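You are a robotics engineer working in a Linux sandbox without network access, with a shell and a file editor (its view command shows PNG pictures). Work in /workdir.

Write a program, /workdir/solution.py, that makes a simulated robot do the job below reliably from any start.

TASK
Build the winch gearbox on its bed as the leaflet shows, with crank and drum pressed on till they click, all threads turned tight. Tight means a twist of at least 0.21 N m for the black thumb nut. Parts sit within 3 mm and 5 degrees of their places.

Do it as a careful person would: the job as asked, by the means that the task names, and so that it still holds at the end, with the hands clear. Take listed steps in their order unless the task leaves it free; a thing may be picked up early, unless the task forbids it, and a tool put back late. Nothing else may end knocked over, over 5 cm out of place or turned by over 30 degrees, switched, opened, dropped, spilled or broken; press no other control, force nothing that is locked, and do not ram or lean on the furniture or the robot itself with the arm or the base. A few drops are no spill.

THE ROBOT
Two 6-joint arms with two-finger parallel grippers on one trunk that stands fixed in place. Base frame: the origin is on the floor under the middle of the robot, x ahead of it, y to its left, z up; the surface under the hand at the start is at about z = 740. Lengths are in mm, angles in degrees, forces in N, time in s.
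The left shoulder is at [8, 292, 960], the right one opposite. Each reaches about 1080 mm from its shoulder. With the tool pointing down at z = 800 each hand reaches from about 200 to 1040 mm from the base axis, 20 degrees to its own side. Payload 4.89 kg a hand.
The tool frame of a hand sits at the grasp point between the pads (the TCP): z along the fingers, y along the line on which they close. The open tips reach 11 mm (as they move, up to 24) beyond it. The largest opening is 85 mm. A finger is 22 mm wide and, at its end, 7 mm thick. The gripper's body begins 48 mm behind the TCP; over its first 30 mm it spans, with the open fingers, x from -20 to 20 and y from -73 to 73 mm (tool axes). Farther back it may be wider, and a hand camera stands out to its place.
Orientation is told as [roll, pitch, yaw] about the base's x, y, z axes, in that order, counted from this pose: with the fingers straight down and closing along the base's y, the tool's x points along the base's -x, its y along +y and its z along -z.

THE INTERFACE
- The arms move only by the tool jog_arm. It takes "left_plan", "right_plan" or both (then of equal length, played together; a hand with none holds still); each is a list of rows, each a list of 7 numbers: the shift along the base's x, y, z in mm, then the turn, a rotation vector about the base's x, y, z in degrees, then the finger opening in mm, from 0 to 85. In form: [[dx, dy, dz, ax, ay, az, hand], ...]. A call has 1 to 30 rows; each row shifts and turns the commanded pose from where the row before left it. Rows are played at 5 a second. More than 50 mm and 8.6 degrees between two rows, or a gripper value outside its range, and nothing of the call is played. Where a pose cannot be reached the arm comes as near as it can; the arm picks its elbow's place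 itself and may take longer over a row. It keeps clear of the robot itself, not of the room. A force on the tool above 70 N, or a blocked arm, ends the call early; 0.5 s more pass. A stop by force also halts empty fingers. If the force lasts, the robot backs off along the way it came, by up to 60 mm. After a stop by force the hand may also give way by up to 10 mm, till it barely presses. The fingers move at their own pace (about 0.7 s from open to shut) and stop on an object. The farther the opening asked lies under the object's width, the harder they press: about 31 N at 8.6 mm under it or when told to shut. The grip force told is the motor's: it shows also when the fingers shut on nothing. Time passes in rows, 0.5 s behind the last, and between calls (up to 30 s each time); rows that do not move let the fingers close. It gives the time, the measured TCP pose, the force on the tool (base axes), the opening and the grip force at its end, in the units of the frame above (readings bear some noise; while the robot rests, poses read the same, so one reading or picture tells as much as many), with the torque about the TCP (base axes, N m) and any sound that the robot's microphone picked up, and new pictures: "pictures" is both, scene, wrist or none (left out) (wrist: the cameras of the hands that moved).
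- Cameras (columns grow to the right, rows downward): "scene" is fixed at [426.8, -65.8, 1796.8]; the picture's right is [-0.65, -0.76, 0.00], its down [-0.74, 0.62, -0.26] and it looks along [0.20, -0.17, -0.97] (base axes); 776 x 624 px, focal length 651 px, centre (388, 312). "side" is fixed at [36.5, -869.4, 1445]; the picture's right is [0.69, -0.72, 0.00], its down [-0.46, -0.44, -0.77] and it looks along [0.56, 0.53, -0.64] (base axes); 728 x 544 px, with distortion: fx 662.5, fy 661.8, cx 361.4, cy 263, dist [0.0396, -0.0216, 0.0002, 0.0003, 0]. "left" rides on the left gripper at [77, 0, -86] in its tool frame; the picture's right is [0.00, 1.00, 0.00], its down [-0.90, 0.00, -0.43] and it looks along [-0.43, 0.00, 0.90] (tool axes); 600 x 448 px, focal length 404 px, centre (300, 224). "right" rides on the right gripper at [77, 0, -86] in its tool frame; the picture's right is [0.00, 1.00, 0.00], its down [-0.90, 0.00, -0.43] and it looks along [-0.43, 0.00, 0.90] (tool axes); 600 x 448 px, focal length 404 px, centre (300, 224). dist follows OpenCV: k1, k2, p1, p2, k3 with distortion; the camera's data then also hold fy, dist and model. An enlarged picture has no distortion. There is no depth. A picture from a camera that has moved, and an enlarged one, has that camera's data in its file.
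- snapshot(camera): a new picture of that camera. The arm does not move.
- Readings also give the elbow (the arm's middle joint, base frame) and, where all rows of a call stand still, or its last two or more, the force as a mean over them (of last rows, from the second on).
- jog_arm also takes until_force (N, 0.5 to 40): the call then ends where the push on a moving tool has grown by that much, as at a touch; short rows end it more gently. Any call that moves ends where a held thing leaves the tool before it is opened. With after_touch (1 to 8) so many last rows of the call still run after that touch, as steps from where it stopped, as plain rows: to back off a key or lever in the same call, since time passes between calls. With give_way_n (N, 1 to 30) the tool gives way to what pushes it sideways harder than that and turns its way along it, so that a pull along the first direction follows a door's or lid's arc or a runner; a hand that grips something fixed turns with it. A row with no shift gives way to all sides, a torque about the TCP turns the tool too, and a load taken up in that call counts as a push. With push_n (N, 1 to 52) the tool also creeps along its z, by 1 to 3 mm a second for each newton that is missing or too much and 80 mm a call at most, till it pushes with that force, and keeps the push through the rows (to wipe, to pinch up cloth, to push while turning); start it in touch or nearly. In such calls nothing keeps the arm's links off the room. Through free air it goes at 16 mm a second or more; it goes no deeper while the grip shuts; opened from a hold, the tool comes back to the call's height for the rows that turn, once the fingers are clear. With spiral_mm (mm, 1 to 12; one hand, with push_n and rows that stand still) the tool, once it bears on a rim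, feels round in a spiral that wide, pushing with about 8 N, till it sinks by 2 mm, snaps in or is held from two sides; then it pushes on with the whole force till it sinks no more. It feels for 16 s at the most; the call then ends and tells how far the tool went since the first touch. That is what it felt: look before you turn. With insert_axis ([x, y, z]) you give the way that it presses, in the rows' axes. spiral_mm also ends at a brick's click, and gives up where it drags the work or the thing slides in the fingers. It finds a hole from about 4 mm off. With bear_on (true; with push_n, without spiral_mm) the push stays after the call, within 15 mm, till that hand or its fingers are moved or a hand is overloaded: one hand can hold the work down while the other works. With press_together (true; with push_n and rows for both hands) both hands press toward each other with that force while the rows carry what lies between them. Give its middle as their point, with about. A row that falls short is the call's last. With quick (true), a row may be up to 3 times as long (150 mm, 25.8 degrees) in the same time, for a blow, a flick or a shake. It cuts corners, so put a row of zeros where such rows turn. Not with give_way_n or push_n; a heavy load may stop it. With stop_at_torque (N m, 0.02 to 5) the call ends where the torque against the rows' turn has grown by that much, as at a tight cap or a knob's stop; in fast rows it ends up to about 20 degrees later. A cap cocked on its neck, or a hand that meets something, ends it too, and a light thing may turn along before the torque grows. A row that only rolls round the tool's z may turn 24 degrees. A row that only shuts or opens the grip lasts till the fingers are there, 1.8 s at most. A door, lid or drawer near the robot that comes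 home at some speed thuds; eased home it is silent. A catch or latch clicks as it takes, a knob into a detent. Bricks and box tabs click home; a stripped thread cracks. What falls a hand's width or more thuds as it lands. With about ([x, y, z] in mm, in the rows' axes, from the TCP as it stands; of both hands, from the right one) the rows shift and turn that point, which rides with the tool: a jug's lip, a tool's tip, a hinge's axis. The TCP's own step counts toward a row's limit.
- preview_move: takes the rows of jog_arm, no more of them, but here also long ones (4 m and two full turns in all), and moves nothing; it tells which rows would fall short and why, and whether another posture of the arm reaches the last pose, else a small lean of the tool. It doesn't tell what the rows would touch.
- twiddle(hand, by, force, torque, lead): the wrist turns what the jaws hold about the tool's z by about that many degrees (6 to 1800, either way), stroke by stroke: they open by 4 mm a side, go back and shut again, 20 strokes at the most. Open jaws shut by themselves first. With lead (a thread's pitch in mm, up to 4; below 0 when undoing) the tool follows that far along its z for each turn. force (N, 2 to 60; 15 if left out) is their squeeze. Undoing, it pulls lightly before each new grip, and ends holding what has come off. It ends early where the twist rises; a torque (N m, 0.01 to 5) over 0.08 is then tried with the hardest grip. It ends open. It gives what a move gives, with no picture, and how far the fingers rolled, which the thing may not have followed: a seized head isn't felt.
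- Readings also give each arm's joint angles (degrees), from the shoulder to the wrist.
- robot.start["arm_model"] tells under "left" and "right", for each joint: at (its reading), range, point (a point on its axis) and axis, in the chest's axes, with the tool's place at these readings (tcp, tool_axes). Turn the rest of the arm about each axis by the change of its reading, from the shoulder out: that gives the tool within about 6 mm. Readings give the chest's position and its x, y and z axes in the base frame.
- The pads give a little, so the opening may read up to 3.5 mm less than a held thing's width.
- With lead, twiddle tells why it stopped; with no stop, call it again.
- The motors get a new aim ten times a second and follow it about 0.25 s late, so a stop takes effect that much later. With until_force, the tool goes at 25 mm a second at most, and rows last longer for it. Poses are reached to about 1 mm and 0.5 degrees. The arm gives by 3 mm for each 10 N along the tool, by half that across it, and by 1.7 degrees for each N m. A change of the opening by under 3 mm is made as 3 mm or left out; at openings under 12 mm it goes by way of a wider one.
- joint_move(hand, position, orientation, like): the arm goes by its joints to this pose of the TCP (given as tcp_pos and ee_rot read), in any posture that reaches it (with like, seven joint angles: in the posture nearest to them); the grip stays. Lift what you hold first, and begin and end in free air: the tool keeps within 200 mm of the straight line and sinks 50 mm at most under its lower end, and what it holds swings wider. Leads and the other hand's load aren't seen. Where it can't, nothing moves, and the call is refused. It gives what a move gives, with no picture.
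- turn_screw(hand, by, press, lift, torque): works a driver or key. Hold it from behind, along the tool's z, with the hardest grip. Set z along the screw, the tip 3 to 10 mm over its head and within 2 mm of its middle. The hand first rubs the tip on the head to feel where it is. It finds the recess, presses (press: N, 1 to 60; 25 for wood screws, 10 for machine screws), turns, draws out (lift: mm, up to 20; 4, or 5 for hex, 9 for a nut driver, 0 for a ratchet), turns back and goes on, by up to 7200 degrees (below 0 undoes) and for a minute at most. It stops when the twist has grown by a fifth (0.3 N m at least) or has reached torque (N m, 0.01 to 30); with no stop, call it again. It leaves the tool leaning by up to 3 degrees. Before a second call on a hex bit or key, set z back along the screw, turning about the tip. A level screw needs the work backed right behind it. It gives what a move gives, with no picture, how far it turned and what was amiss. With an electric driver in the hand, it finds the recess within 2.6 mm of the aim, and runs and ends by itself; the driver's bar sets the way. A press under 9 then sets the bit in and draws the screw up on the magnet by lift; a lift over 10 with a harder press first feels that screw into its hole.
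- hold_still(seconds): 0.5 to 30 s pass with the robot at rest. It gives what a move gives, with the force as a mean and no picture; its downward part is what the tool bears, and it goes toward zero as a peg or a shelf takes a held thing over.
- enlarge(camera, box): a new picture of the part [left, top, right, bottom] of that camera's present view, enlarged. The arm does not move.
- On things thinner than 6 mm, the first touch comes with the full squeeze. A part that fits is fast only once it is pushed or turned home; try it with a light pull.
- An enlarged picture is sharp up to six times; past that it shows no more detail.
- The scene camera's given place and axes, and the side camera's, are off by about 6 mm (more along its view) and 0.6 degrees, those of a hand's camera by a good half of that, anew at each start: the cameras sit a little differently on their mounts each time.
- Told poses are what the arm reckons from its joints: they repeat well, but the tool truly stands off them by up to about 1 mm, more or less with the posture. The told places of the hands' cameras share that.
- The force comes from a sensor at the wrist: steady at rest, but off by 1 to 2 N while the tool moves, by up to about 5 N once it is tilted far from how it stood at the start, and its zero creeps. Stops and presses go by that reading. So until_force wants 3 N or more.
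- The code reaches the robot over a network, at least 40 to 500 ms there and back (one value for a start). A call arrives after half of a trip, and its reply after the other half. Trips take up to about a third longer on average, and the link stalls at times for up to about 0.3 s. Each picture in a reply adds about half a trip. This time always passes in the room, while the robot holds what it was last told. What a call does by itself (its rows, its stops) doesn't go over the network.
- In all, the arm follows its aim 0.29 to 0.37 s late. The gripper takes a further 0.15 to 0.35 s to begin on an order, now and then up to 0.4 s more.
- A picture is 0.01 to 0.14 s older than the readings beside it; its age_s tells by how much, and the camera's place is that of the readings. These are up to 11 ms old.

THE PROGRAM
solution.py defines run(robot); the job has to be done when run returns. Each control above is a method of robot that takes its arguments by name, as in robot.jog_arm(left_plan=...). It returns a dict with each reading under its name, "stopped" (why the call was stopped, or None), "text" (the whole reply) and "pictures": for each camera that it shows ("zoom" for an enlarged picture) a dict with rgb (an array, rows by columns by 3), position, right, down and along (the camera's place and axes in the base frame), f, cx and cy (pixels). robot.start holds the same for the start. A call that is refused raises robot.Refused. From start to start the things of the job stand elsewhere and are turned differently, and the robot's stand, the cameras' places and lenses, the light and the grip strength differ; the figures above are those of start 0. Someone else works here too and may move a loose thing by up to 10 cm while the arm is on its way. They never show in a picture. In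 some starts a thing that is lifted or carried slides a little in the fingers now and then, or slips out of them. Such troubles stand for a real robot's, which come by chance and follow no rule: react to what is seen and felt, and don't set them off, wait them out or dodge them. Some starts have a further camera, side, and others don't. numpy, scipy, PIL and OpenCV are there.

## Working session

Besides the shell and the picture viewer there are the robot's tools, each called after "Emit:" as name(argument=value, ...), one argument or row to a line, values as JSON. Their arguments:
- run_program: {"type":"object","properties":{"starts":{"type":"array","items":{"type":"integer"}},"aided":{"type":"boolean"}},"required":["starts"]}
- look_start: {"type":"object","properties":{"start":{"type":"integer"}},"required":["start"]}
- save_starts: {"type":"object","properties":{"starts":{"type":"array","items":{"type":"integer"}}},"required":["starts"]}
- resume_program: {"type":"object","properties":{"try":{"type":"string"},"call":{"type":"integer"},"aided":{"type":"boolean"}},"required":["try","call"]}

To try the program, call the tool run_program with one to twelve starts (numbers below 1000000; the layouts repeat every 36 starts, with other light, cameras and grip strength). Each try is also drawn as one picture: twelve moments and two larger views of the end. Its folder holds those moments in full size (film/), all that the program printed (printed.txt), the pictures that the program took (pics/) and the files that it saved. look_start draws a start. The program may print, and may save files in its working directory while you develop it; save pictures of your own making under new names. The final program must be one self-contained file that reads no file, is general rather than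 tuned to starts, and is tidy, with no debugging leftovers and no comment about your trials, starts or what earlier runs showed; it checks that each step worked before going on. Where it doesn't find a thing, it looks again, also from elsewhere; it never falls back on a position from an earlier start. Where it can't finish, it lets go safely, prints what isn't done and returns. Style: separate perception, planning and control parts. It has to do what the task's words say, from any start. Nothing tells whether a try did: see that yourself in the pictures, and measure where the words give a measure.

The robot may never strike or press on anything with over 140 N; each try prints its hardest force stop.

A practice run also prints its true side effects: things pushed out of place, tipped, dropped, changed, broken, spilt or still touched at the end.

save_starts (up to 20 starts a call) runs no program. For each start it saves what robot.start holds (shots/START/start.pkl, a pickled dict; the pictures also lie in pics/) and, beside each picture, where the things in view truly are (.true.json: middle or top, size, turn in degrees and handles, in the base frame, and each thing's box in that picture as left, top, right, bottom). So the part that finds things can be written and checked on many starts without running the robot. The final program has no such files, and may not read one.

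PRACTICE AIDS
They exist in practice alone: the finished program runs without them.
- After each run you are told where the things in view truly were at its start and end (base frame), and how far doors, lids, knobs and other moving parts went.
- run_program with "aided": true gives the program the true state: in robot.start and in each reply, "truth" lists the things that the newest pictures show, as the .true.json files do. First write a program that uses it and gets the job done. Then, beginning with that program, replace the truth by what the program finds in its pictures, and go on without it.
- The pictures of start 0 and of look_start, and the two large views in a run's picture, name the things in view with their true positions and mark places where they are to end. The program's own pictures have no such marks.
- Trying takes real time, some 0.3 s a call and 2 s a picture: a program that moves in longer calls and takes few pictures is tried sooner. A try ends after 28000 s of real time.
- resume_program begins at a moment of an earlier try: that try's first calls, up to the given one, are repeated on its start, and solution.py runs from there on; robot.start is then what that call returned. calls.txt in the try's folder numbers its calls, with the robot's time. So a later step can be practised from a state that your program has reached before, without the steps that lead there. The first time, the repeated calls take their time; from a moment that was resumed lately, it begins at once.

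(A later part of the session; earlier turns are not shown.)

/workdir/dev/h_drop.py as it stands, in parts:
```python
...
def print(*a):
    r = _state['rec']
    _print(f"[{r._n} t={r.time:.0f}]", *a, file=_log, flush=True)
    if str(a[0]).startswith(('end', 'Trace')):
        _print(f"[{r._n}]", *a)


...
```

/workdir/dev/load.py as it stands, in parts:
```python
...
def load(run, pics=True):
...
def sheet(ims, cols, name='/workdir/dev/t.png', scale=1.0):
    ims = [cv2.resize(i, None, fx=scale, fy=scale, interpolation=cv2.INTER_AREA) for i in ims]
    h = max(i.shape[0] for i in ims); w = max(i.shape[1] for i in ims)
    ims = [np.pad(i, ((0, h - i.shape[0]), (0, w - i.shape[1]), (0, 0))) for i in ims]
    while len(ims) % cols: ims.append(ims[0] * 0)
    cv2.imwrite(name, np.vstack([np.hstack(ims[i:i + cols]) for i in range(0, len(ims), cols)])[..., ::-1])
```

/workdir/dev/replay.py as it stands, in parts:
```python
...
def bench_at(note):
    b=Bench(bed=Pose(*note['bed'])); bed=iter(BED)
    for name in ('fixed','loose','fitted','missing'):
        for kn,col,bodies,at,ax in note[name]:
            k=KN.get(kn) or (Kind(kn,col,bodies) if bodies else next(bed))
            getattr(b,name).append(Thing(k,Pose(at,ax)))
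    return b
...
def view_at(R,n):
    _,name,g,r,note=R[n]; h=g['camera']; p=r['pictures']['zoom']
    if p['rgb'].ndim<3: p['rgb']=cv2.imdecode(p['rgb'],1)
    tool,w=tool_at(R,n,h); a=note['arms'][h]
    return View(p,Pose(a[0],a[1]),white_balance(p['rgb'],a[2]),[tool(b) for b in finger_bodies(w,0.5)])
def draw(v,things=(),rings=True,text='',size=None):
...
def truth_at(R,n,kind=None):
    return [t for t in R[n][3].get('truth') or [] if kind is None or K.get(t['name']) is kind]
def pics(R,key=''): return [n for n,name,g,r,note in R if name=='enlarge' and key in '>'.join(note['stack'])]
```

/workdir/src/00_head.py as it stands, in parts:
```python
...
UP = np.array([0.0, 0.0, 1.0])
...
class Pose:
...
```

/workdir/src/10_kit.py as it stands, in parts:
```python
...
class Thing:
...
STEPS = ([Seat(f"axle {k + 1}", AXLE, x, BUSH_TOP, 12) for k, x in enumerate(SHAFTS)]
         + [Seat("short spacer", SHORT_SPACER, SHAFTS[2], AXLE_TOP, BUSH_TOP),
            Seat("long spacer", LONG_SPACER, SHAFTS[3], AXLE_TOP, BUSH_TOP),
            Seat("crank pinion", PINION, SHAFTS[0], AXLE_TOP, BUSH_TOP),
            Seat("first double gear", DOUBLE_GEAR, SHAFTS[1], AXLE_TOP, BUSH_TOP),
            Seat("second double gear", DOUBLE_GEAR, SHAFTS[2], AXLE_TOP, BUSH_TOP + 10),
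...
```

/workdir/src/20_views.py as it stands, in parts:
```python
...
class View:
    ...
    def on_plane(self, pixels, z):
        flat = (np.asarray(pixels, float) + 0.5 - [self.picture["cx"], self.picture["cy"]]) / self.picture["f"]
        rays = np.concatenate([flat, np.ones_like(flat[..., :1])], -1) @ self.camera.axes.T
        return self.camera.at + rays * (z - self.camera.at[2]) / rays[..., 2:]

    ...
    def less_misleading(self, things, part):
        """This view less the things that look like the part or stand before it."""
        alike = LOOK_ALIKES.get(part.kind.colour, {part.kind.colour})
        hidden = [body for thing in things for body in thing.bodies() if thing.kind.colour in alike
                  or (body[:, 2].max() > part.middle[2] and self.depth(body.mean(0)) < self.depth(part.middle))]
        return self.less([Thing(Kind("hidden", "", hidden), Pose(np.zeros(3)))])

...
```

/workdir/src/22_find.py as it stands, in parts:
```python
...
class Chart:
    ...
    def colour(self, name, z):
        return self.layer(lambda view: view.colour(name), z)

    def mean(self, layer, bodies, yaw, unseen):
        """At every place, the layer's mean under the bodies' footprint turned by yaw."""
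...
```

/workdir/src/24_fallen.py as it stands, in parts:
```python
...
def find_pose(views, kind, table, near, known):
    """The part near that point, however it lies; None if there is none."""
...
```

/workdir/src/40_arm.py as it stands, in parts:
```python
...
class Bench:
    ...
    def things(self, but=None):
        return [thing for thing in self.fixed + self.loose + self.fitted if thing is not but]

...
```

```bash
cd /workdir/dev && cat > t_exam.py <<'E'
from replay import *
_R={}
def run_of(run):
    if run not in _R: _R.clear(); _R[run]=load(run,False)
    return _R[run]
def groups(R):
    ex=pics(R,'examine'); out=[]
    for n in ex:
        if out and len(out[-1])<4 and n-out[-1][-1]<6: out[-1].append(n)
        else: out.append([n])
    return out
def case(run,g):
    R=run_of(run); b=bench_at(R[g[0]][4]); kind=STEPS[len(STEPS)-R[g[0]][4]['to_do']].kind; vs=[view_at(R,n) for n in g]
    place=np.mean([v.on_plane(np.array(v.shape[::-1])/2,b.table+12) for v in vs],0)
    T=[t for n in g for t in truth_at(R,n,kind) if t['foot_top_z'][1]-t['foot_top_z'][0]!=12 and all(np.linalg.norm(u.middle-t['centre'])>12 for u in b.loose+b.fitted if u.kind is kind)]
    tr=min(T,key=lambda t:np.linalg.norm(t['centre']-place)) if T else None
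    return b,kind,vs,place,(tr if tr and np.linalg.norm(tr['centre']-place)<60 else None)
if __name__=='__main__':
    ims=[]
    for a in sys.argv[1:]:
        run,n=a.split(':'); R=run_of(run); g=[g for g in groups(R) if g[0]>int(n)][0]
        b,kind,vs,place,tr=case(run,g); t=find_pose(vs,kind,b.table,place,b.things())
        print(a,g,tr and (tr['centre'],tr['tilt']),t and (t.middle,round(t.tilt)))
        for v in vs[:3]:
            ims.append(draw(v,[(t,(255,0,0))] if t else [],rings=False,text=a[4:],size=300))
        for v in vs[:2]:
            v2=v.less_misleading(b.things(),Thing(kind,Pose(place-UP*kind.height/2)))
            ims.append(cv2.resize(np.uint8(np.dstack([v.colour(kind.colour)*255,v.colour(kind.colour)*v2.clear*255,(1-v2.clear)*120])),(300,224)))
    sheet(ims,5)
E
python3 t_exam.py 016_start1:63 016_start2:63 016_start2:1133 016_start6:63 016_start19:370 016_start13:150; python3 -c "
from replay import *
R=load('016_start3',False); print(R[403][3]['text'][:500]); print(R[403][3]['left_joint angles'])"
```

```text
016_start1:63 [77, 79, 81, 83] ([635.0, -217.0, 774.0], 90) None
016_start2:63 [70, 72, 74, 76] ([704.0, -207.0, 744.0], 90) None
016_start2:1133 [1140, 1142, 1144, 1146] ([833.0, -218.0, 744.0], 90) None
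016_start6:63 [70, 72, 74, 76] None None
016_start19:370 [407, 410, 413, 415] None None
016_start13:150 [166, 168, 170, 172] ([595.0, -151.0, 750.0], 178) (array([ 594.31, -149.59,  759.49]), 0)
time_s: 1254.5
left_tcp_pos: [383.5, -177.4, 863.9]
left_ee_rot: [0.3, 43.3, -168.9]
left_ft_force: [-0.3, 1.2, -1.2]
left_moment: [-0.09, -0.16, -0.05]
left_width: 51.2
left_finger_force: 0.0
left_joint angles: [63.7, 38.0, 0.0, 97.4, 149.6, 131.3, -110.7]
left_elbow: [170.2, 181.9, 1294.9]
left hand out of reach, approached as far as the arm can: row 10 (row 10: the arm would meet the other arm; short by 24.0 mm and 6.0 degrees)
right_tcp_pos: [450.2, -599.4, 1120.3]
right_ee_rot: [-0.1, 0.2, 
[63.7, 38.0, 0.0, 97.4, 149.6, 131.3, -110.7]
```

View /workdir/dev/t.png

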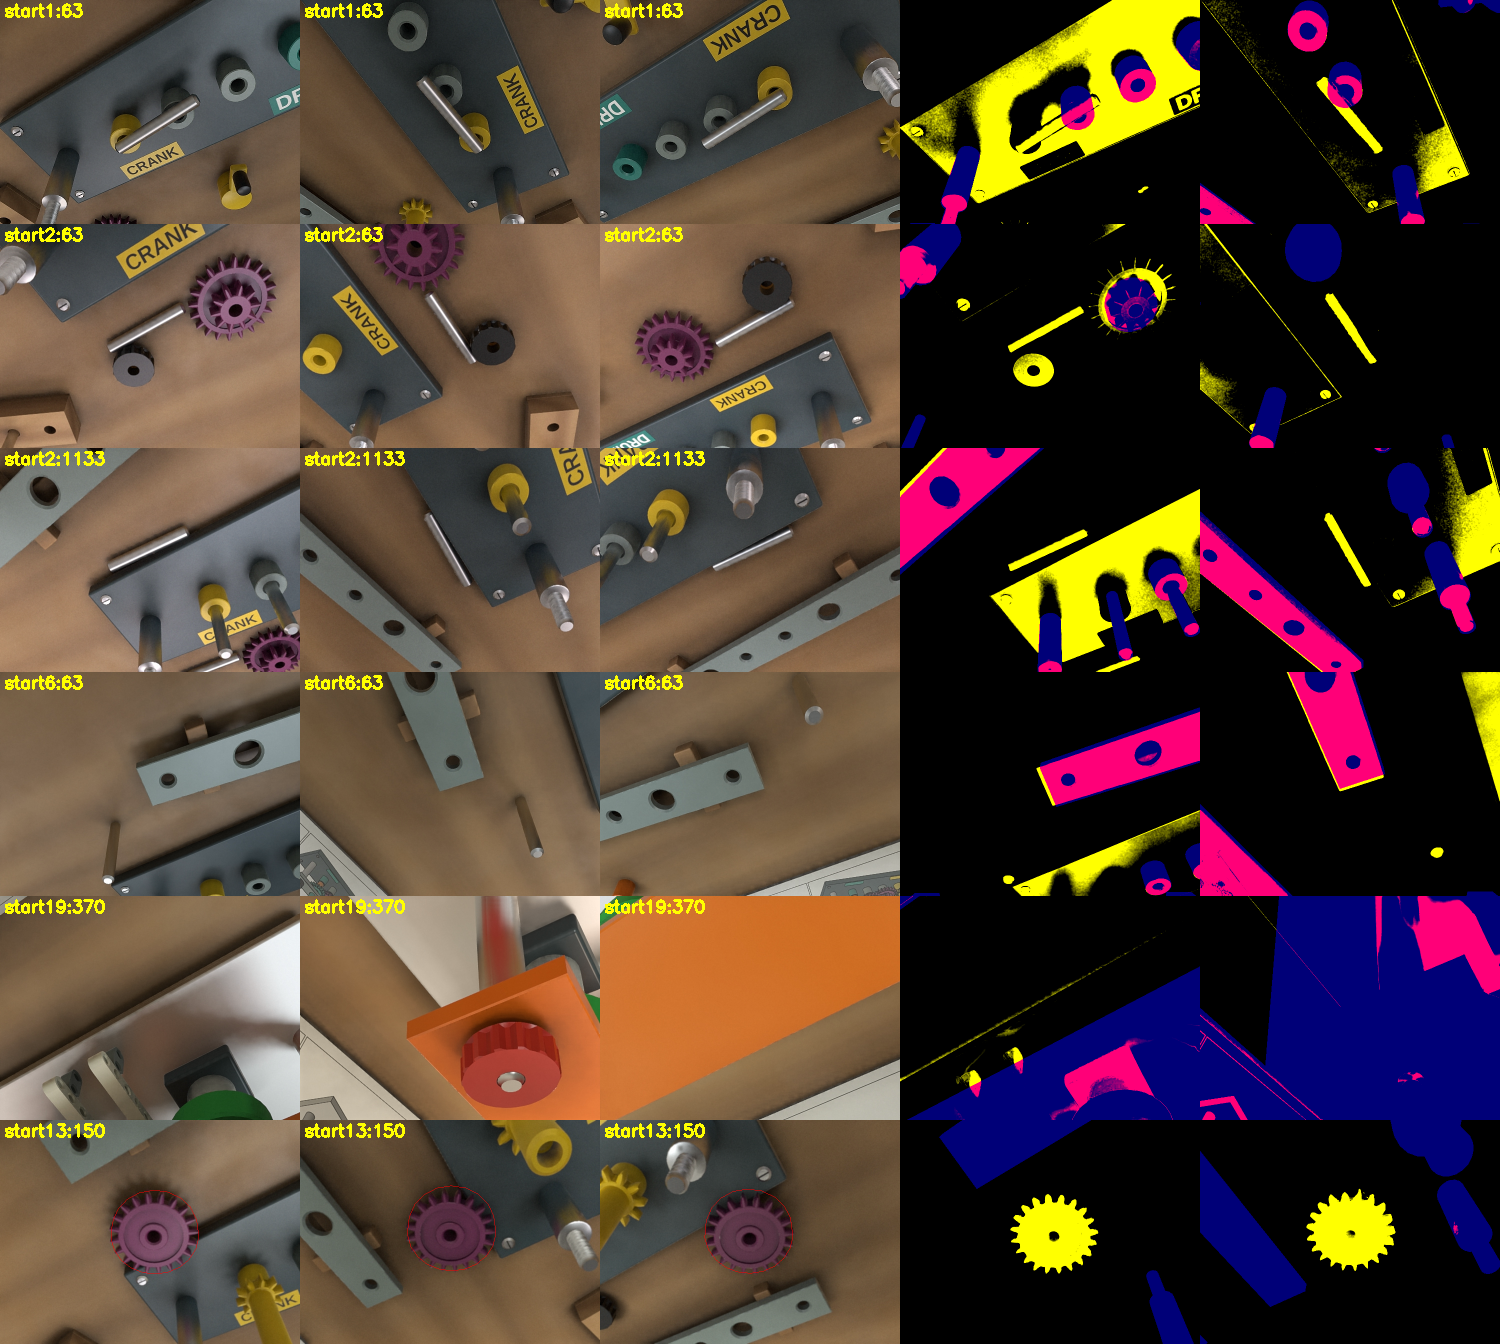

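```bash
cd /workdir && cat mk.sh && wc -l src/* && cat src/00_head.py src/10_kit.py src/20_views.py
```

```text
#!/bin/bash
# mk.sh [harness]: builds solution.py from src/, with a dev harness appended if one is named
cd /workdir
python3 - "$@" <<'PY'
import glob, sys
text = "\n\n".join(open(f).read().rstrip("\n") + "\n" for f in sorted(glob.glob("src/*.py")))
if len(sys.argv) > 1:
    text += open("dev/rec.py").read() + "\n" + open(sys.argv[1]).read()
open("solution.py", "w").write(text)
compile(text, "solution.py", "exec")
PY
  115 src/00_head.py
  188 src/10_kit.py
  221 src/20_views.py
  225 src/22_find.py
  135 src/24_fallen.py
  344 src/30_plan.py
  167 src/40_arm.py
  179 src/45_scout.py
  208 src/50_job.py
 1782 total
"""Builds the winch gearbox on its bed, in the order of the leaflet.

Units are mm, degrees and N; places are in the robot's base frame unless said otherwise.
The file has five parts: geometry, the kit, perception, planning, and control.
"""
import copy
import itertools
from collections import Counter
from dataclasses import dataclass, field
from functools import cache

import cv2
import numpy as np
from scipy.optimize import least_squares
from scipy.spatial import ConvexHull
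from scipy.spatial.transform import Rotation


class Trouble(Exception):
    """Something did not go as planned; the text says what."""


class Defeat(Exception):
    """The job cannot go on; the text says why."""


# ======================================================================================
# Geometry
# ======================================================================================

UP = np.array([0.0, 0.0, 1.0])
FINGERS_DOWN = np.diag([-1.0, 1.0, -1.0])


def turned(vector):
    """The rotation matrix of a rotation vector."""
    return Rotation.from_rotvec(np.asarray(vector, float), degrees=True).as_matrix()


def heading(degrees):
    """The level unit vector at that angle from x."""
    a = np.radians(degrees)
    return np.stack([np.cos(a), np.sin(a), np.zeros_like(a)], -1)


def bearing(vector):
    return float(np.degrees(np.arctan2(vector[1], vector[0])))


def wrapped(angle, period=360.0):
    return (angle + period / 2) % period - period / 2


def circle(radius, z=0.0, count=24, x=0.0):
    return radius * heading(np.arange(count) * 360.0 / count) + [x, 0.0, z]


def grid(*axes):
    """All combinations of the given values, one per row."""
    return np.stack(np.meshgrid(*axes, indexing="ij"), -1).reshape(-1, len(axes)).astype(float)


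@dataclass
class Pose:
    at: np.ndarray
    axes: np.ndarray = field(default_factory=lambda: np.eye(3))

    @staticmethod
    def level(at, yaw=0.0):
        return Pose(np.array(at, float), turned(UP * yaw))

    @property
    def yaw(self):
        return bearing(self.axes[:, 0])

    def __call__(self, points):
        return np.asarray(points, float) @ self.axes.T + self.at

    def __matmul__(self, other):
        return Pose(self(other.at), self.axes @ other.axes)

    def inverse(self):
        return Pose(-self.axes.T @ self.at, self.axes.T)

    def shifted(self, by):
        return Pose(self.at + by, self.axes)


def box(low, high):
    return grid(*zip(low, high))


def cylinder(radius, bottom, top, x=0.0, count=20):
    return np.vstack([circle(radius, bottom, count, x), circle(radius, top, count, x)])


# A stance is a tool pose written as [x, y, z, roll, lean, yaw]. The lean is a turn about the
# line on which the fingers close; a positive one raises the hand camera.
ROLL, LEAN, YAW = 3, 4, 5


def tool_axes(stances):
    return Rotation.from_euler("xyz", np.asarray(stances)[..., 3:], degrees=True).as_matrix() @ FINGERS_DOWN


def tool_pose(stance):
    return Pose(np.array(stance[:3], float), tool_axes(stance))


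def stance_of(pose):
    return np.append(pose.at, Rotation.from_matrix(pose.axes @ FINGERS_DOWN).as_euler("xyz", degrees=True))


def raised(stances, by):
    return np.asarray(stances, float) + [0, 0, by, 0, 0, 0]
# ======================================================================================
# The kit and the robot
# ======================================================================================

@dataclass(eq=False)
class Kind:
    """A kind of thing. A part's frame has z along its bore and its origin in the middle of its foot."""
    name: str
    colour: str
    bodies: list            # convex bodies that enclose it
    painted: list = None    # convex bodies that its colour fills, where these differ
    rings: list = ()        # round edges seen from above: (x, z, radius)
    width: float = 0.0      # between the fingers
    zone: tuple = (0, 0)    # the heights between which the fingers may hold it
    tips: float = 0.0       # the best height for the finger tips
    period: float = 0.0     # the turn after which it looks the same; 0 for round parts
    sides: tuple = (0,)     # the turns of the hand from which it can be held
    toothed: bool = False
    reversible: bool = False    # whether it may go in upside down

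    @property
    def height(self):
        return max(body[:, 2].max() for body in self.painted or self.bodies)


@dataclass(eq=False)
class Thing:
    kind: Kind
    pose: Pose

    @property
    def middle(self):
        return self.pose(UP * self.kind.height / 2)

    @property
    def tilt(self):
        return np.degrees(np.arccos(np.clip(self.pose.axes[2, 2], -1, 1)))

    @property
    def upright(self):
        return self.tilt < 5

    def bodies(self):
        return [self.pose(body) for body in self.kind.bodies]

    def painted(self):
        return [self.pose(body) for body in self.kind.painted or self.kind.bodies]


def flipped(kind, pose):
    """The pose of the part turned upside down in its place."""
    return pose @ Pose(UP * kind.height, turned([180, 0, 0]))


# The bed's frame lies on the bench under its middle, with x from CRANK to DRUM.
SHAFTS = 38.1 * np.array([-1.5, -0.5, 0.5, 1.5])
POSTS = np.array([-108.25, 108.25])
PLATE_TOP, BUSH_TOP, POST_TOP, AXLE_TOP, STUD_TOP = 10.0, 30.0, 61.0, 72.0, 85.0
BUSH_RINGS = [(0, BUSH_TOP - 0.6, 10.0), (0, BUSH_TOP, 5.4), (0, BUSH_TOP - 1.3, 4.1)]
RACK_SLOTS = np.array([-45.0, -15.0, 15.0, 45.0])
RACK_FLOOR = 5.0


def spacer(name, colour, height):
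    rings = [(0, height - 0.4, 8.0), (0, height, 5.2), (0, height - 1.0, 4.2)]
    return Kind(name, colour, [cylinder(8, 0, height)], rings=rings, width=16, zone=(0, height), tips=2.5,
                reversible=True)


def shaft_rings(top):
    return [(0, top - 1.6, 7.6), (0, top, 6.1), (0, top, 4.3)]


def bridge_rings():
    holes = zip([*POSTS, *SHAFTS], [4.25, 4.25, 7.75, 4.25, 4.25, 7.75])
    return [ring for x, radius in holes for ring in ((x, 6.5, radius), (x, 8.0, radius + 1.5))]


WHEEL_RINGS = [(0, 8.0, 18.4), (0, 7.6, 22.0)]
AXLE = Kind("axle", "steel", [cylinder(4, 0, 60)], rings=[(0, 60, 2.6), (0, 58.6, 4.0)],
            width=8, zone=(24, 58), tips=32, reversible=True)
AXLE_END = Kind("axle end", "steel", [cylinder(3.6, 58.6, 60)])
SHORT_SPACER = spacer("short spacer", "blue", 10)
LONG_SPACER = spacer("long spacer", "orange", 20)
PINION = Kind("crank pinion", "yellow", [cylinder(15, 0, 9), cylinder(7.5, 9, 55)],
              [cylinder(12.5, 0, 8), cylinder(7.5, 8, 55)], shaft_rings(55),
              width=15, zone=(11, 53), tips=28, toothed=True)
DOUBLE_GEAR = Kind("double gear", "purple", [cylinder(27, 0, 8), cylinder(15, 8, 19)],
                   [cylinder(25, 0, 8), cylinder(13, 8, 19)], [(0, 19, 4.25), (0, 19, 9.2)] + WHEEL_RINGS,
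                   width=29, zone=(9, 19), tips=10.5, toothed=True)
DRUM_GEAR = Kind("drum gear", "teal", [cylinder(27, 0, 8), cylinder(7.5, 8, 35)],
                 [cylinder(25, 0, 8), cylinder(7.5, 8, 35)], shaft_rings(35) + WHEEL_RINGS,
                 width=15, zone=(11, 33), tips=12, toothed=True)
BRIDGE = Kind("bridge", "grey", [box([-124, -15, 0], [124, 15, 8])], rings=bridge_rings(),
              width=30, zone=(0, 8), tips=-2, period=180, reversible=True)
NUT = Kind("thumb nut", "black", [cylinder(14.8, 3, 14), cylinder(10, 0, 3)], rings=[(0, 14, 4.3), (0, 14, 14.5)],
           width=29, zone=(3, 14), tips=3)
CRANK_BODY = [cylinder(12, 0, 22), box([0, -6.5, 14], [32, 6.5, 20])]
CRANK = Kind("crank", "yellow", CRANK_BODY + [cylinder(5, 20, 40, x=26)], CRANK_BODY, [(0, 22, 11.7), (26, 39.5, 4.6)],
             width=24, zone=(0, 22), tips=3, period=360, sides=(0, 180, 25, -25, 155, -155))
DRUM = Kind("drum", "teal", [cylinder(21, 0, 3), cylinder(13.5, 3, 25), cylinder(21, 25, 28)], rings=[(0, 28, 20.8)],
            width=42, zone=(22, 28), tips=1.5)

RACK = Kind("axle rack", "wood", [box([-62, -18, 0], [62, 18, 22])])
REST = Kind("bridge rest", "wood", [box([x - 7, -24, 0], [x + 7, 24, 12]) for x in (-82, 82)])
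# The leaflet's frame lies in the middle of its front edge, with x away from the reader.
LEAFLET = Kind("leaflet", "paper", [np.array([[x, y, z] for y in (-210, 210)
                                              for x, z in ((0, 0), (193, 0), (193, 265))], float)])
PLATE = Kind("bed", "slate", [box([-137, -43, 0], [137, 43, PLATE_TOP])])
BED = ([PLATE]
       + [Kind("bush", colour, [cylinder(10, PLATE_TOP, BUSH_TOP, x)])
          for x, colour in zip(SHAFTS, ("yellow", "grey", "grey", "teal"))]
       + [Kind("label", colour, [box([x - 27, -40, PLATE_TOP - 1], [x + 27, -21, PLATE_TOP])])
          for x, colour in ((-57, "yellow"), (57, "teal"))]
       + [Kind("post", "steel", [cylinder(8, PLATE_TOP, POST_TOP, x), cylinder(4, POST_TOP, STUD_TOP, x)])
          for x in POSTS])


@dataclass
class Seat:
    """Where a part belongs on the bed, with the heights of its foot on the way there."""
    title: str
    kind: Kind
    x: float
    entry: float          # where it meets its hole or pin
    rest: float           # how far it slides on
    home: float = None    # where it ends when screwed or pressed

    def pose(self, bed, z):
        return bed @ Pose.level([self.x, 0, z])


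STEPS = ([Seat(f"axle {k + 1}", AXLE, x, BUSH_TOP, 12) for k, x in enumerate(SHAFTS)]
         + [Seat("short spacer", SHORT_SPACER, SHAFTS[2], AXLE_TOP, BUSH_TOP),
            Seat("long spacer", LONG_SPACER, SHAFTS[3], AXLE_TOP, BUSH_TOP),
            Seat("crank pinion", PINION, SHAFTS[0], AXLE_TOP, BUSH_TOP),
            Seat("first double gear", DOUBLE_GEAR, SHAFTS[1], AXLE_TOP, BUSH_TOP),
            Seat("second double gear", DOUBLE_GEAR, SHAFTS[2], AXLE_TOP, BUSH_TOP + 10),
            Seat("drum gear", DRUM_GEAR, SHAFTS[3], AXLE_TOP, BUSH_TOP + 20),
            Seat("bridge", BRIDGE, 0, STUD_TOP, POST_TOP)]
         + [Seat(f"thumb nut {k + 1}", NUT, x, STUD_TOP, 77, 69) for k, x in enumerate(POSTS)]
         + [Seat("drum", DRUM, SHAFTS[3], STUD_TOP, 72, 71), Seat("crank", CRANK, SHAFTS[0], STUD_TOP, 72, 71)])
KIT = Counter(seat.kind for seat in STEPS)
THREAD_PITCH, NUT_TORQUE = 1.25, 0.3

# Hue, its spread, and the ranges of saturation and value, after white_balance.
COLOURS = {
    "blue": [(224, 26, (0.3, 2), (0.15, 2))],
    "orange": [(19, 9, (0.68, 2), (0.22, 2))],
    "yellow": [(49, 11, (0.58, 2), (0.3, 2))],
    "purple": [(322, 28, (0.14, 2), (0.1, 2))],
    "teal": [(165, 22, (0.25, 2), (0.12, 2))],
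    "red": [(0, 12, (0.5, 2), (0.2, 2))],
    "black": [(0, 200, (-1, 0.28), (-1, 0.6)), (0, 200, (-1, 2), (-1, 0.17))],
    "grey": [(0, 200, (-1, 0.24), (0.38, 2))],
    "steel": [(0, 200, (-1, 0.3), (0.35, 2))],
    "paper": [(0, 200, (-1, 0.2), (0.5, 2))],
    "slate": [(0, 200, (-1, 0.3), (0.15, 0.5))],
    "wood": [(30, 12, (0.24, 0.68), (0.2, 2))],
}

BENCH_TOP = 740.0
# Opposite corners, from the bed: of the bench, and of the builder's own part of it less a safe border.
BENCH_AREA = np.array([[-330.0, -1000.0, 0.0], [430.0, 900.0, 0.0]])
CARRY_AREA = np.array([[-240.0, -480.0, 0.0], [330.0, 350.0, 0.0]])
SHOULDERS = {"left": np.array([60.0, 420.0, 960.0]), "right": np.array([60.0, -420.0, 960.0])}
WRIST_OFFSETS = {"left": -134.0, "right": 134.0}
UPPER_ARM, FOREARM, WRIST_LINK, HAND_LENGTH = 425.0, 392.2, 100.0, 242.0
PARKED = {"left": np.array([420.0, 480.0, 1120.0, 0, 0, 0]), "right": np.array([450.0, -600.0, 1120.0, 0, 0, 0])}
CAMERA_AT, CAMERA_TILT = np.array([77.0, 0.0, -86.0]), 25.5
FULL_OPENING, PAD_HALF_WIDTH, PAD_LENGTH = 85.0, 11.0, 37.0
WRIST_BODIES = [cylinder(42, -290, -80), box([58, -22, -133], [114, 22, -77]), box([30, -12, -125], [60, 12, -95])]


def tip_depth(opening):
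    """How far the finger tips reach beyond the TCP."""
    return np.interp(opening, [0, 12, 25, 40, 60, 85], [24.0, 24.3, 23.9, 22.6, 19.0, 11.0])


def finger_bodies(opening, margin=0.0):
    """Pads, links and palm in the tool frame."""
    inner, tip = opening / 2 - margin, tip_depth(opening) + margin
    wide, span = PAD_HALF_WIDTH + margin, 63 + opening / 8
    pad = np.vstack([box([-wide, inner, tip], [wide, inner + 8 + 2 * margin, tip]),
                     box([-wide, inner, tip - 40], [wide, inner + 20 + 2 * margin, tip - 40])])
    link = np.vstack([box([-wide - 3, inner + 2, tip - 36], [wide + 3, inner + 28, tip - 36]),
                      box([-wide - 9, min(inner, 8), -55], [wide + 9, span, -55])])
    return [body * [1, side, 1] for body in (pad, link) for side in (1, -1)] + [box([-21, -span, -80], [21, span, -48])]
# ======================================================================================
# Perception: pictures
# ======================================================================================

WOOD = np.array([140.0, 108.0, 72.0])
PALE = {"grey", "steel", "paper"}
LOOK_ALIKES = {"black": PALE | {"black", "slate"}, "grey": PALE, "steel": PALE}


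def camera_pose(picture):
    axes = np.column_stack([picture["right"], picture["down"], picture["along"]])
    return Pose(np.array(picture["position"], float), Rotation.from_matrix(axes).as_matrix())


def project(picture, camera, points):
    local = (np.asarray(points, float) - camera.at) @ camera.axes
    return local[..., :2] / np.maximum(local[..., 2:], 1.0) * picture["f"] + [picture["cx"] - 0.5, picture["cy"] - 0.5]


def white_balance(rgb, otherwise):
    """Gains that give the bench top its known colour, if the picture shows enough of it."""
    hue, sat, val = cv2.split(cv2.cvtColor(rgb.astype(np.float32) / 255, cv2.COLOR_RGB2HSV))
    wood = (hue > 12) & (hue < 55) & (sat > 0.18) & (sat < 0.7) & (val > 0.2)
    return WOOD / np.median(rgb[wood], 0) if wood.mean() > 0.15 else otherwise


def band(values, low, high, soft):
    """1 between low and high, fading to 0 over the given width at both ends."""
    return np.clip(np.minimum(values - low, high - values) / soft + 0.5, 0, 1)


class View:
    """A hand camera's picture. The mount is the camera's true pose in the frame of its told one;
    `fingers` holds the convex bodies of the hand."""

    def __init__(self, picture, mount, gains, fingers):
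        self.picture, self.fingers, self._maps = picture, fingers, {}
        self.rgb = picture["rgb"].astype(np.float32) * np.float32(gains / 255)
        self.shape = self.rgb.shape[:2]
        self.remount(mount)

    def remount(self, mount):
        self.camera = camera_pose(self.picture) @ mount
        self.clear = 1 - self.outline(self.fingers).astype(np.float32)

    def project(self, points):
        return project(self.picture, self.camera, points)

    def on_plane(self, pixels, z):
        flat = (np.asarray(pixels, float) + 0.5 - [self.picture["cx"], self.picture["cy"]]) / self.picture["f"]
        rays = np.concatenate([flat, np.ones_like(flat[..., :1])], -1) @ self.camera.axes.T
        return self.camera.at + rays * (z - self.camera.at[2]) / rays[..., 2:]

    def depth(self, points):
        return (points - self.camera.at) @ self.camera.axes[:, 2]

    def scale(self, point):
        """Pixels per mm at that place."""
        return self.picture["f"] / max(self.depth(point), 1.0)

    def sample(self, image, points):
        pixels = self.project(points).astype(np.float32)
        rows = pixels.reshape(-1, pixels.shape[-2], 2)
        values = np.concatenate([cv2.remap(image, rows[k:k + 30000], None, cv2.INTER_LINEAR)
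                                 for k in range(0, len(rows), 30000)])
        return values.reshape(pixels.shape[:-1] + image.shape[2:])

    def outline(self, bodies, window=None):
        """The mask of convex bodies, in the whole picture or in [left, top, right, bottom]."""
        left, top, right, bottom = window or (0, 0, self.shape[1], self.shape[0])
        mask = np.zeros((bottom - top, right - left), np.uint8)
        for body in bodies:
            ahead = self.depth(body) - 25
            front = ahead > 0
            if front.any():
                share = ahead[front, None] / (ahead[front, None] - ahead[~front])
                cut = body[front, None] + share[..., None] * (body[~front] - body[front, None])
                pixels = self.project(np.vstack([body[front], cut.reshape(-1, 3)])) - [left, top]
                cv2.fillConvexPoly(mask, cv2.convexHull(np.round(pixels * 16).astype(np.int32)), 1, shift=4)
        return mask

    def less(self, things, within=None):
        """This view with the things blanked out, and with all beyond the body `within`."""
        view = copy.copy(self)
        view.clear = self.clear * (1 - self.outline([body for thing in things for body in thing.bodies()]))
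        if within is not None:
            view.clear *= self.outline([within])
        return view

    def less_misleading(self, things, part):
        """This view less the things that look like the part or stand before it."""
        alike = LOOK_ALIKES.get(part.kind.colour, {part.kind.colour})
        hidden = [body for thing in things for body in thing.bodies() if thing.kind.colour in alike
                  or (body[:, 2].max() > part.middle[2] and self.depth(body.mean(0)) < self.depth(part.middle))]
        return self.less([Thing(Kind("hidden", "", hidden), Pose(np.zeros(3)))])

    def smooth(self, sigma):
        """The picture's square root, blurred by so many pixels."""
        key = round(max(sigma, 0.6), 1)
        if key not in self._maps:
            self._maps[key] = cv2.GaussianBlur(np.sqrt(self.rgb), (0, 0), key)
        return self._maps[key]

    def colour(self, name):
        """How much each pixel looks like that colour, from 0 to 1."""
        if name not in self._maps:
            hue, sat, val = cv2.split(cv2.cvtColor(cv2.GaussianBlur(self.rgb, (0, 0), 0.7), cv2.COLOR_RGB2HSV))
            total = np.zeros(self.shape, np.float32)
            for middle, spread, sats, vals in COLOURS[name]:
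                total = np.maximum(total, band(wrapped(hue - middle), -spread, spread, 6)
                                   * band(sat, *sats, 0.06) * band(val, *vals, 0.05))
            self._maps[name] = total.astype(np.float32)
        return self._maps[name]


def climb(score, start, steps, rounds=4, reach=2):
    """Coarse-to-fine search for the values with the best score, which takes rows of values."""
    best, steps = np.array(start, float), np.array(steps, float)
    offsets = grid(*[np.arange(-reach, reach + 1) if step else [0] for step in steps])
    for _ in range(rounds):
        for _ in range(4):
            winner = offsets[np.argmax(score(best + offsets * steps))]
            best = best + winner * steps
            if np.abs(winner).max() < reach:
                break
        steps = steps / 2
    return best


# ======================================================================================
# Perception: fitting round edges
# ======================================================================================

class Rings:
    """The round edges (x, z, radius) of something in a given pose. It is tried out in other places
    by rows [dx, dy, dz, turn about its own z]."""

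    def __init__(self, rings, pose, count=36):
        self.pose = pose
        self.points = np.vstack([circle(radius, z, count, x) for x, z, radius in rings])
        self.normals = np.tile(circle(1.0, count=count), (len(rings), 1))

    def placed(self, rows, outward):
        points = self.points + outward * self.normals
        along, across = heading(rows[:, 3])[:, None], heading(rows[:, 3] + 90)[:, None]
        return self.pose(points[:, :1] * along + points[:, 1:2] * across + points[:, 2:] * UP) + rows[:, None, :3]

    def steps(self, view, rows, width, outward=0.0):
        """The colour step across each edge point; 0 where it is hidden."""
        outer, inner = self.placed(rows, outward + width), self.placed(rows, outward - width)
        image = view.smooth(0.6 * width * view.scale(self.pose.at))
        step = np.linalg.norm(view.sample(image, outer) - view.sample(image, inner), axis=-1)
        return step * (view.sample(view.clear, outer) > 0.99) * (view.sample(view.clear, inner) > 0.99)

    def score(self, view, rows, width=None):
        width = width or max(0.25, 0.7 / view.scale(self.pose.at))
        return np.sqrt(self.steps(view, rows, width) + 0.01).mean(-1)

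    def support(self, view, row):
        """The share of the visible edge points at which the picture has its strongest step close by."""
        width = max(0.3, 0.8 / view.scale(self.pose.at))
        steps = np.array([self.steps(view, row[None], width, k * width)[0] for k in range(-3, 4)])
        found = (np.abs(steps.argmax(0) - 3) <= 1) & (steps.max(0) > 0.025)
        return found.sum() / max(np.count_nonzero(steps[3]), 0.4 * len(found))

    def moved(self, row):
        return (self.pose @ Pose.level([0, 0, 0], row[3])).shifted(row[:3])


def fit_rings(view, rings, guess, reach, turning=False):
    """Shifts a pose sideways, and turns it if asked, till its rings lie on edges.
    Gives the pose and how well the picture supports it."""
    edges, step = Rings(rings, guess), max(0.5, reach / 12)
    swing = np.degrees(1.3 / np.abs(edges.points[:, 0]).max()) if turning else 0.0
    span = np.arange(-reach, reach + 0.01, step)
    rows = grid(span, span, [0], swing * np.arange(-3, 4) if turning else [0])
    row = rows[np.argmax(edges.score(view, rows, step))]
    row = climb(lambda rows: edges.score(view, rows), row, [step / 2, step / 2, 0, swing / 2])
    return edges.moved(row), edges.support(view, row)


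def sight_on_pin(views, kind, pose, rises):
    """By which of the rises the part sits over this pose; None if it is not on that upright line."""
    edges, play, supports = Rings(kind.rings, pose), np.arange(-1.2, 1.3, 0.4), []
    for rise in rises:
        rows = grid(play, play, [rise], np.arange(-9, 10, 3) if kind is CRANK else [0])
        row = rows[np.argmax(sum(edges.score(view, rows) for view in views))]
        supports.append(np.mean([edges.support(view, row) for view in views]) - 0.05 * np.linalg.norm(row[:2]))
    return rises[np.argmax(supports)] if max(supports) > 0.42 else None


def calibrate(views, bed, bed_known):
    """How the hand camera truly sits and, unless known, where the bed is, from views of its bushes."""
    row_of_bushes = [(x, z, radius) for x in SHAFTS for _, z, radius in BUSH_RINGS]
    values = np.zeros(10)
    weights = np.array([0.03] * 3 + [0.3] * 3 + ([100.0] * 4 if bed_known else [0.001, 0.001, 1.0, 0.001]))

    def poses(values):
        return Pose(values[:3], turned(values[3:6])), (bed @ Pose.level([0, 0, 0], values[9])).shifted(values[6:9])

    def misses(values):
        mount, place = poses(values)
        errors = [(project(view.picture, camera_pose(view.picture) @ mount, place([x, 0, BUSH_TOP])) - pixel)
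                  / view.scale(bed.at) for view, x, pixel in sightings]
        return np.append(errors, weights * values)

    for reach in (15.0, 15.0, 2.0):
        mount, place = poses(values)
        sightings = []
        for view in views:
            view.remount(mount)
            whole, _ = fit_rings(view, row_of_bushes, place, reach)
            for x in SHAFTS:
                bush, support = fit_rings(view, BUSH_RINGS, Pose.level(whole([x, 0, 0])), 2.5)
                if support > 0.42:
                    sightings.append((view, x, view.project(bush([0, 0, BUSH_TOP]))))
        fit = least_squares(misses, values, loss="soft_l1", f_scale=0.3)
        values = fit.x
    if len(sightings) < 2.5 * len(views) or np.median(np.abs(fit.fun[:-10])) > 0.3:
        raise Trouble("the bushes are not seen well enough")
    return poses(values)
```

```bash
cd /workdir && cat src/22_find.py
```

```text
# ======================================================================================
# Perception: flat things, in maps of the bench seen from above
# ======================================================================================

class Chart:
    """Several views laid over each other on level planes of a part of the bench."""

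    def __init__(self, views, low, high, step=2.0):
        self.views, self.low, self.step = views, np.array(low[:2], float), step
        self.xs, self.ys = (np.arange(a, b, step) for a, b in zip(low[:2], high[:2]))

    def layer(self, picture_of, z):
        """The mean over the views of picture_of(view) at that height, and where any view sees it."""
        points = grid(self.xs, self.ys, [z]).reshape(len(self.xs), len(self.ys), 3)
        weights = [view.sample(view.clear, points) for view in self.views]
        total = sum(w * view.sample(picture_of(view), points) for w, view in zip(weights, self.views))
        weight = sum(weights)
        return (total / np.maximum(weight, 1e-3)).astype(np.float32), (weight > 0.5).astype(np.float32)

    def colour(self, name, z):
        return self.layer(lambda view: view.colour(name), z)

    def mean(self, layer, bodies, yaw, unseen):
        """At every place, the layer's mean under the bodies' footprint turned by yaw."""
        values, seen = layer
        half = int(max(np.linalg.norm(body[:, :2], axis=1).max() for body in bodies) / self.step) + 2
        kernel = np.zeros((2 * half + 1, 2 * half + 1), np.uint8)
        for body in bodies:
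            corners = Pose.level([0, 0, 0], yaw)(body)[:, 1::-1] / self.step + half
            cv2.fillConvexPoly(kernel, cv2.convexHull(np.round(corners * 16).astype(np.int32)), 1, shift=4)
        filled = (values - unseen) * seen
        return cv2.filter2D(filled, -1, np.float32(kernel / kernel.sum()), borderType=cv2.BORDER_CONSTANT) + unseen

    def best(self, score_at, yaws, z):
        """The level pose with the highest score; score_at(yaw) gives a map of scores."""
        top = (-np.inf, None)
        for yaw in yaws:
            scores = score_at(yaw)
            i, j = np.unravel_index(np.argmax(scores), scores.shape)
            if scores[i, j] > top[0]:
                top = (float(scores[i, j]), Pose.level([self.xs[i], self.ys[j], z], yaw))
        return top[1], top[0]


def patch(x0, x1, y0, y1):
    return box([x0, y0, 0], [x1, y1, 0])


def frame_around(half_x, half_y, gap=2.0, width=6.0):
    x, y = half_x + gap, half_y + gap
    return [patch(-x, x, y, y + width), patch(-x, x, -y - width, -y),
            patch(x, x + width, -y, y), patch(-x - width, -x, -y, y)]


def find_bed(views, table):
    """The bed by its dark plate and its yellow and green bushes; x runs from CRANK to DRUM."""
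    chart = Chart(views, [250, -800], [1150, 300], 3.0)
    plate = chart.colour("slate", table + PLATE_TOP)
    yellow, teal = (chart.colour(name, table + BUSH_TOP) for name in ("yellow", "teal"))

    def score(yaw):
        bushes = np.minimum(chart.mean(yellow, [circle(9, x=SHAFTS[0])], yaw, 0),
                            chart.mean(teal, [circle(9, x=SHAFTS[3])], yaw, 0))
        return bushes + chart.mean(plate, [patch(-134, 134, -40, 40)], yaw, 0.3)

    pose, _ = chart.best(score, np.arange(-180, 180, 3), table)
    pose, quality = chart.best(score, pose.yaw + np.arange(-3, 3.1, 0.5), table)
    return pose if quality > 0.9 else None


def find_leaflets(views, bed):
    """The leaflets that stand behind the bed, by the white margin along their front edge."""
    chart = Chart(views, bed.at + [80, -700, 0], bed.at + [420, 1100, 0], 3.0)
    paper, wood = (chart.colour(name, bed.at[2]) for name in ("paper", "wood"))
    free, found = np.ones((len(chart.xs), len(chart.ys)), np.float32), []

    def score(yaw):
        ends = [patch(0, 12, 214, 240), patch(0, 12, -240, -214)]
        return free * (chart.mean(paper, [patch(2, 9, -208, 208)], yaw, 0.45)
                       + chart.mean(wood, [patch(-12, -3, -208, 208)], yaw, 0.6)
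                       + 0.3 * chart.mean(wood, ends, yaw, 0.6))

    for _ in range(2):
        pose, quality = chart.best(score, np.arange(-16, 17, 1.0), bed.at[2])
        if quality > 1.55:
            found.append(Thing(LEAFLET, pose))
            free[:, np.abs(chart.ys - pose.at[1]) < 420] = 0
    return found


def find_clutter(views, bed):
    """Boxes round the neighbour's red tray and orange model."""
    chart = Chart(views, bed.at + [-330, 380, 0], bed.at + [230, 900, 0], 4.0)
    found = []
    for colour, height, margin in (("red", 36.0, 4.0), ("orange", 112.0, 12.0)):
        mask = (chart.colour(colour, bed.at[2] + height - 4)[0] > 0.6).astype(np.uint8)
        _, _, stats, _ = cv2.connectedComponentsWithStats(cv2.morphologyEx(mask, cv2.MORPH_OPEN, np.ones((3, 3))))
        for j, i, dj, di, area in stats[1:]:
            if area * chart.step ** 2 > 1500:
                low = [chart.xs[i] - margin, chart.ys[j] - margin, 0]
                high = [chart.xs[i + di - 1] + margin, chart.ys[j + dj - 1] + margin, height + margin]
                found.append(Thing(Kind("clutter", colour, [box(low, high)]), Pose.level(UP * bed.at[2])))
    return found


def find_bridge(chart, z):
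    """The bridge lying level with its underside at z."""
    grey = chart.colour("grey", z + BRIDGE.height)

    def score(yaw):
        return chart.mean(grey, [patch(-122, 122, -13, 13)], yaw, 0.3) - chart.mean(grey, frame_around(124, 15), yaw, 0.3)

    pose, _ = chart.best(score, np.arange(-180, 0, 4), z)
    pose, quality = chart.best(score, pose.yaw + np.arange(-3, 3.1, 1), z)
    return pose if quality > 0.5 else None


def find_rack(chart, table, axles):
    """The rack by its light top and the ends of so many axles in it."""
    top, ends = table + RACK.height, table + RACK_FLOOR + AXLE.height
    light = chart.layer(lambda view: np.log(view.rgb[..., 0] + 0.02), top)
    level = float(np.median(light[0][light[1] > 0]))
    wood, steel = chart.colour("wood", top), chart.colour("steel", ends)
    dots = chart.mean(steel, [circle(2.5)], 0, 0) - 1.5 * chart.mean(steel, frame_around(5, 5, 1, 3), 0, 0)
    dots = (cv2.dilate(np.clip(dots, 0, 0.5), np.ones((3, 3))), steel[1])

    def score(yaw):
        inside = [patch(-60, 60, -16, 16)]
        contrast = chart.mean(light, inside, yaw, level) - chart.mean(light, frame_around(62, 18, 1, 5), yaw, level)
        heads = chart.mean(dots, [circle(1.0, x=x) for x in RACK_SLOTS], yaw, 0)
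        return (np.minimum(contrast, 0.35) + heads * 2 / max(axles, 2)) * (chart.mean(wood, inside, yaw, 0.5) > 0.7)

    pose, _ = chart.best(score, np.arange(-180, 0, 4), table)
    pose, quality = chart.best(score, pose.yaw + np.arange(-3, 3.1, 1), table)
    return pose if quality > 0.3 else None


# ======================================================================================
# Perception: small parts, by their outlines
# ======================================================================================

def match_outline(view, kind, pose, reach):
    """Shifts the pose by up to `reach` so that the part's outline covers its colour best.
    The score is the colour's share inside the outline less its share just outside."""
    bodies = Thing(kind, pose).painted()
    middle = np.vstack(bodies).mean(0)
    scale, pixels = view.scale(middle), view.project(np.vstack(bodies))
    rim, shift = max(int(3.5 * scale), 2), int(reach * scale) + 1
    (left, top), (right, bottom) = pixels.min(0).astype(int) - rim - 1, pixels.max(0).astype(int) + rim + 3
    if right - left > 1500 or bottom - top > 1500:
        return pose, 0.0
    inside = view.outline(bodies, (left, top, right, bottom))
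    around = cv2.dilate(inside, disc(rim)) - inside
    size, origin = (right - left + 2 * shift, bottom - top + 2 * shift), np.float32([[1, 0, shift - left], [0, 1, shift - top]])
    seen, colour = (cv2.warpAffine(image, origin, size) for image in (view.clear, view.colour(kind.colour)))
    colour = seen * (cv2.morphologyEx(colour, cv2.MORPH_CLOSE, disc(4 * scale)) if kind.colour not in PALE else colour)
    shares = []
    for mask in (inside, around):
        mask = np.float32(mask / max(mask.sum(), 1))
        visible = cv2.matchTemplate(seen, mask, cv2.TM_CCORR)
        shares.append(cv2.matchTemplate(colour, mask, cv2.TM_CCORR) / np.maximum(visible, 0.75))
    _, score, _, place = cv2.minMaxLoc(shares[0] - shares[1])
    moved = view.on_plane(view.project(middle) + place - shift, middle[2])
    return pose.shifted(moved - middle), float(score)


def disc(radius):
    return cv2.getStructuringElement(cv2.MORPH_ELLIPSE, (2 * int(radius) + 1,) * 2)


def colour_spots(view, kind, table):
    """Pixels in the middle of patches of the part's colour that are about its size."""
    radius = min(np.linalg.norm(kind.bodies[0][0, :2]), 15.0)
    size = radius * view.scale(view.on_plane(np.array(view.shape[::-1]) / 2, table))
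    colour = view.clear * view.colour(kind.colour)
    dense = cv2.GaussianBlur(colour, (0, 0), 0.8 * size) - cv2.GaussianBlur(colour, (0, 0), 2.5 * size)
    peaks = (dense >= cv2.dilate(dense, np.ones((int(2 * size) + 1,) * 2))) & (dense > 0.1)
    rows, columns = np.nonzero(peaks)
    return np.column_stack([columns, rows])[np.argsort(-dense[rows, columns])[:8]]


def find_upright(view, kind, table):
    """Places in this view where such a part may stand, with their scores."""
    found = []
    for pixel in colour_spots(view, kind, table):
        pose = Pose.level(view.on_plane(pixel, table + kind.height / 2) - UP * kind.height / 2)
        for turns, reach in ((np.arange(0, 360, 20), 14), (np.arange(-12, 13, 4), 3)):
            pose, score = max((match_outline(view, kind, pose @ Pose.level([0, 0, 0], turn), reach)
                               for turn in (turns if kind.period else [0])), key=lambda match: match[1])
        if score > 0.55:
            found.append((score, Thing(kind, pose)))
    return found


def find_parts(views, wanted, table):
    """The best places for so many standing parts of each kind, no two on one spot."""
    matches = [match for kind in wanted for view in views for match in find_upright(view, kind, table)]
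    found = []
    for _, thing in sorted(matches, key=lambda match: -match[0]):
        apart = all(np.linalg.norm((other.pose.at - thing.pose.at)[:2]) > 24 for other in found)
        if apart and sum(other.kind is thing.kind for other in found) < wanted[thing.kind]:
            found.append(thing)
    return found


def find_bare_spots(chart, table):
    """Places with bare bench top all round."""
    wood, seen = chart.colour("wood", table)
    size = 2 * int(45 / chart.step) + 1
    bare = cv2.blur(wood * seen, (size, size), borderType=cv2.BORDER_CONSTANT) > 0.88
    return grid(chart.xs[::6], chart.ys[::6], [table])[bare[::6, ::6].ravel()]


def sight(view, thing, others):
    """The exact pose of a thing that was seen about there before; None if it is gone."""
    kind = thing.kind
    shape = AXLE_END if kind is AXLE and thing.upright else kind
    pose, score = match_outline(view.less_misleading(others, thing), shape, thing.pose, 12)
    if not thing.upright:
        return thing.pose if score > 0.35 and np.linalg.norm(pose.at - thing.pose.at) < 6 else None
    for guess, reach in [(pose, 3.0)] * (score > 0.4) + [(thing.pose, 8.0)]:
        pose, support = fit_rings(view, kind.rings, guess, reach, kind.period > 0)
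        if support > 0.55:
            return pose
    return None
```

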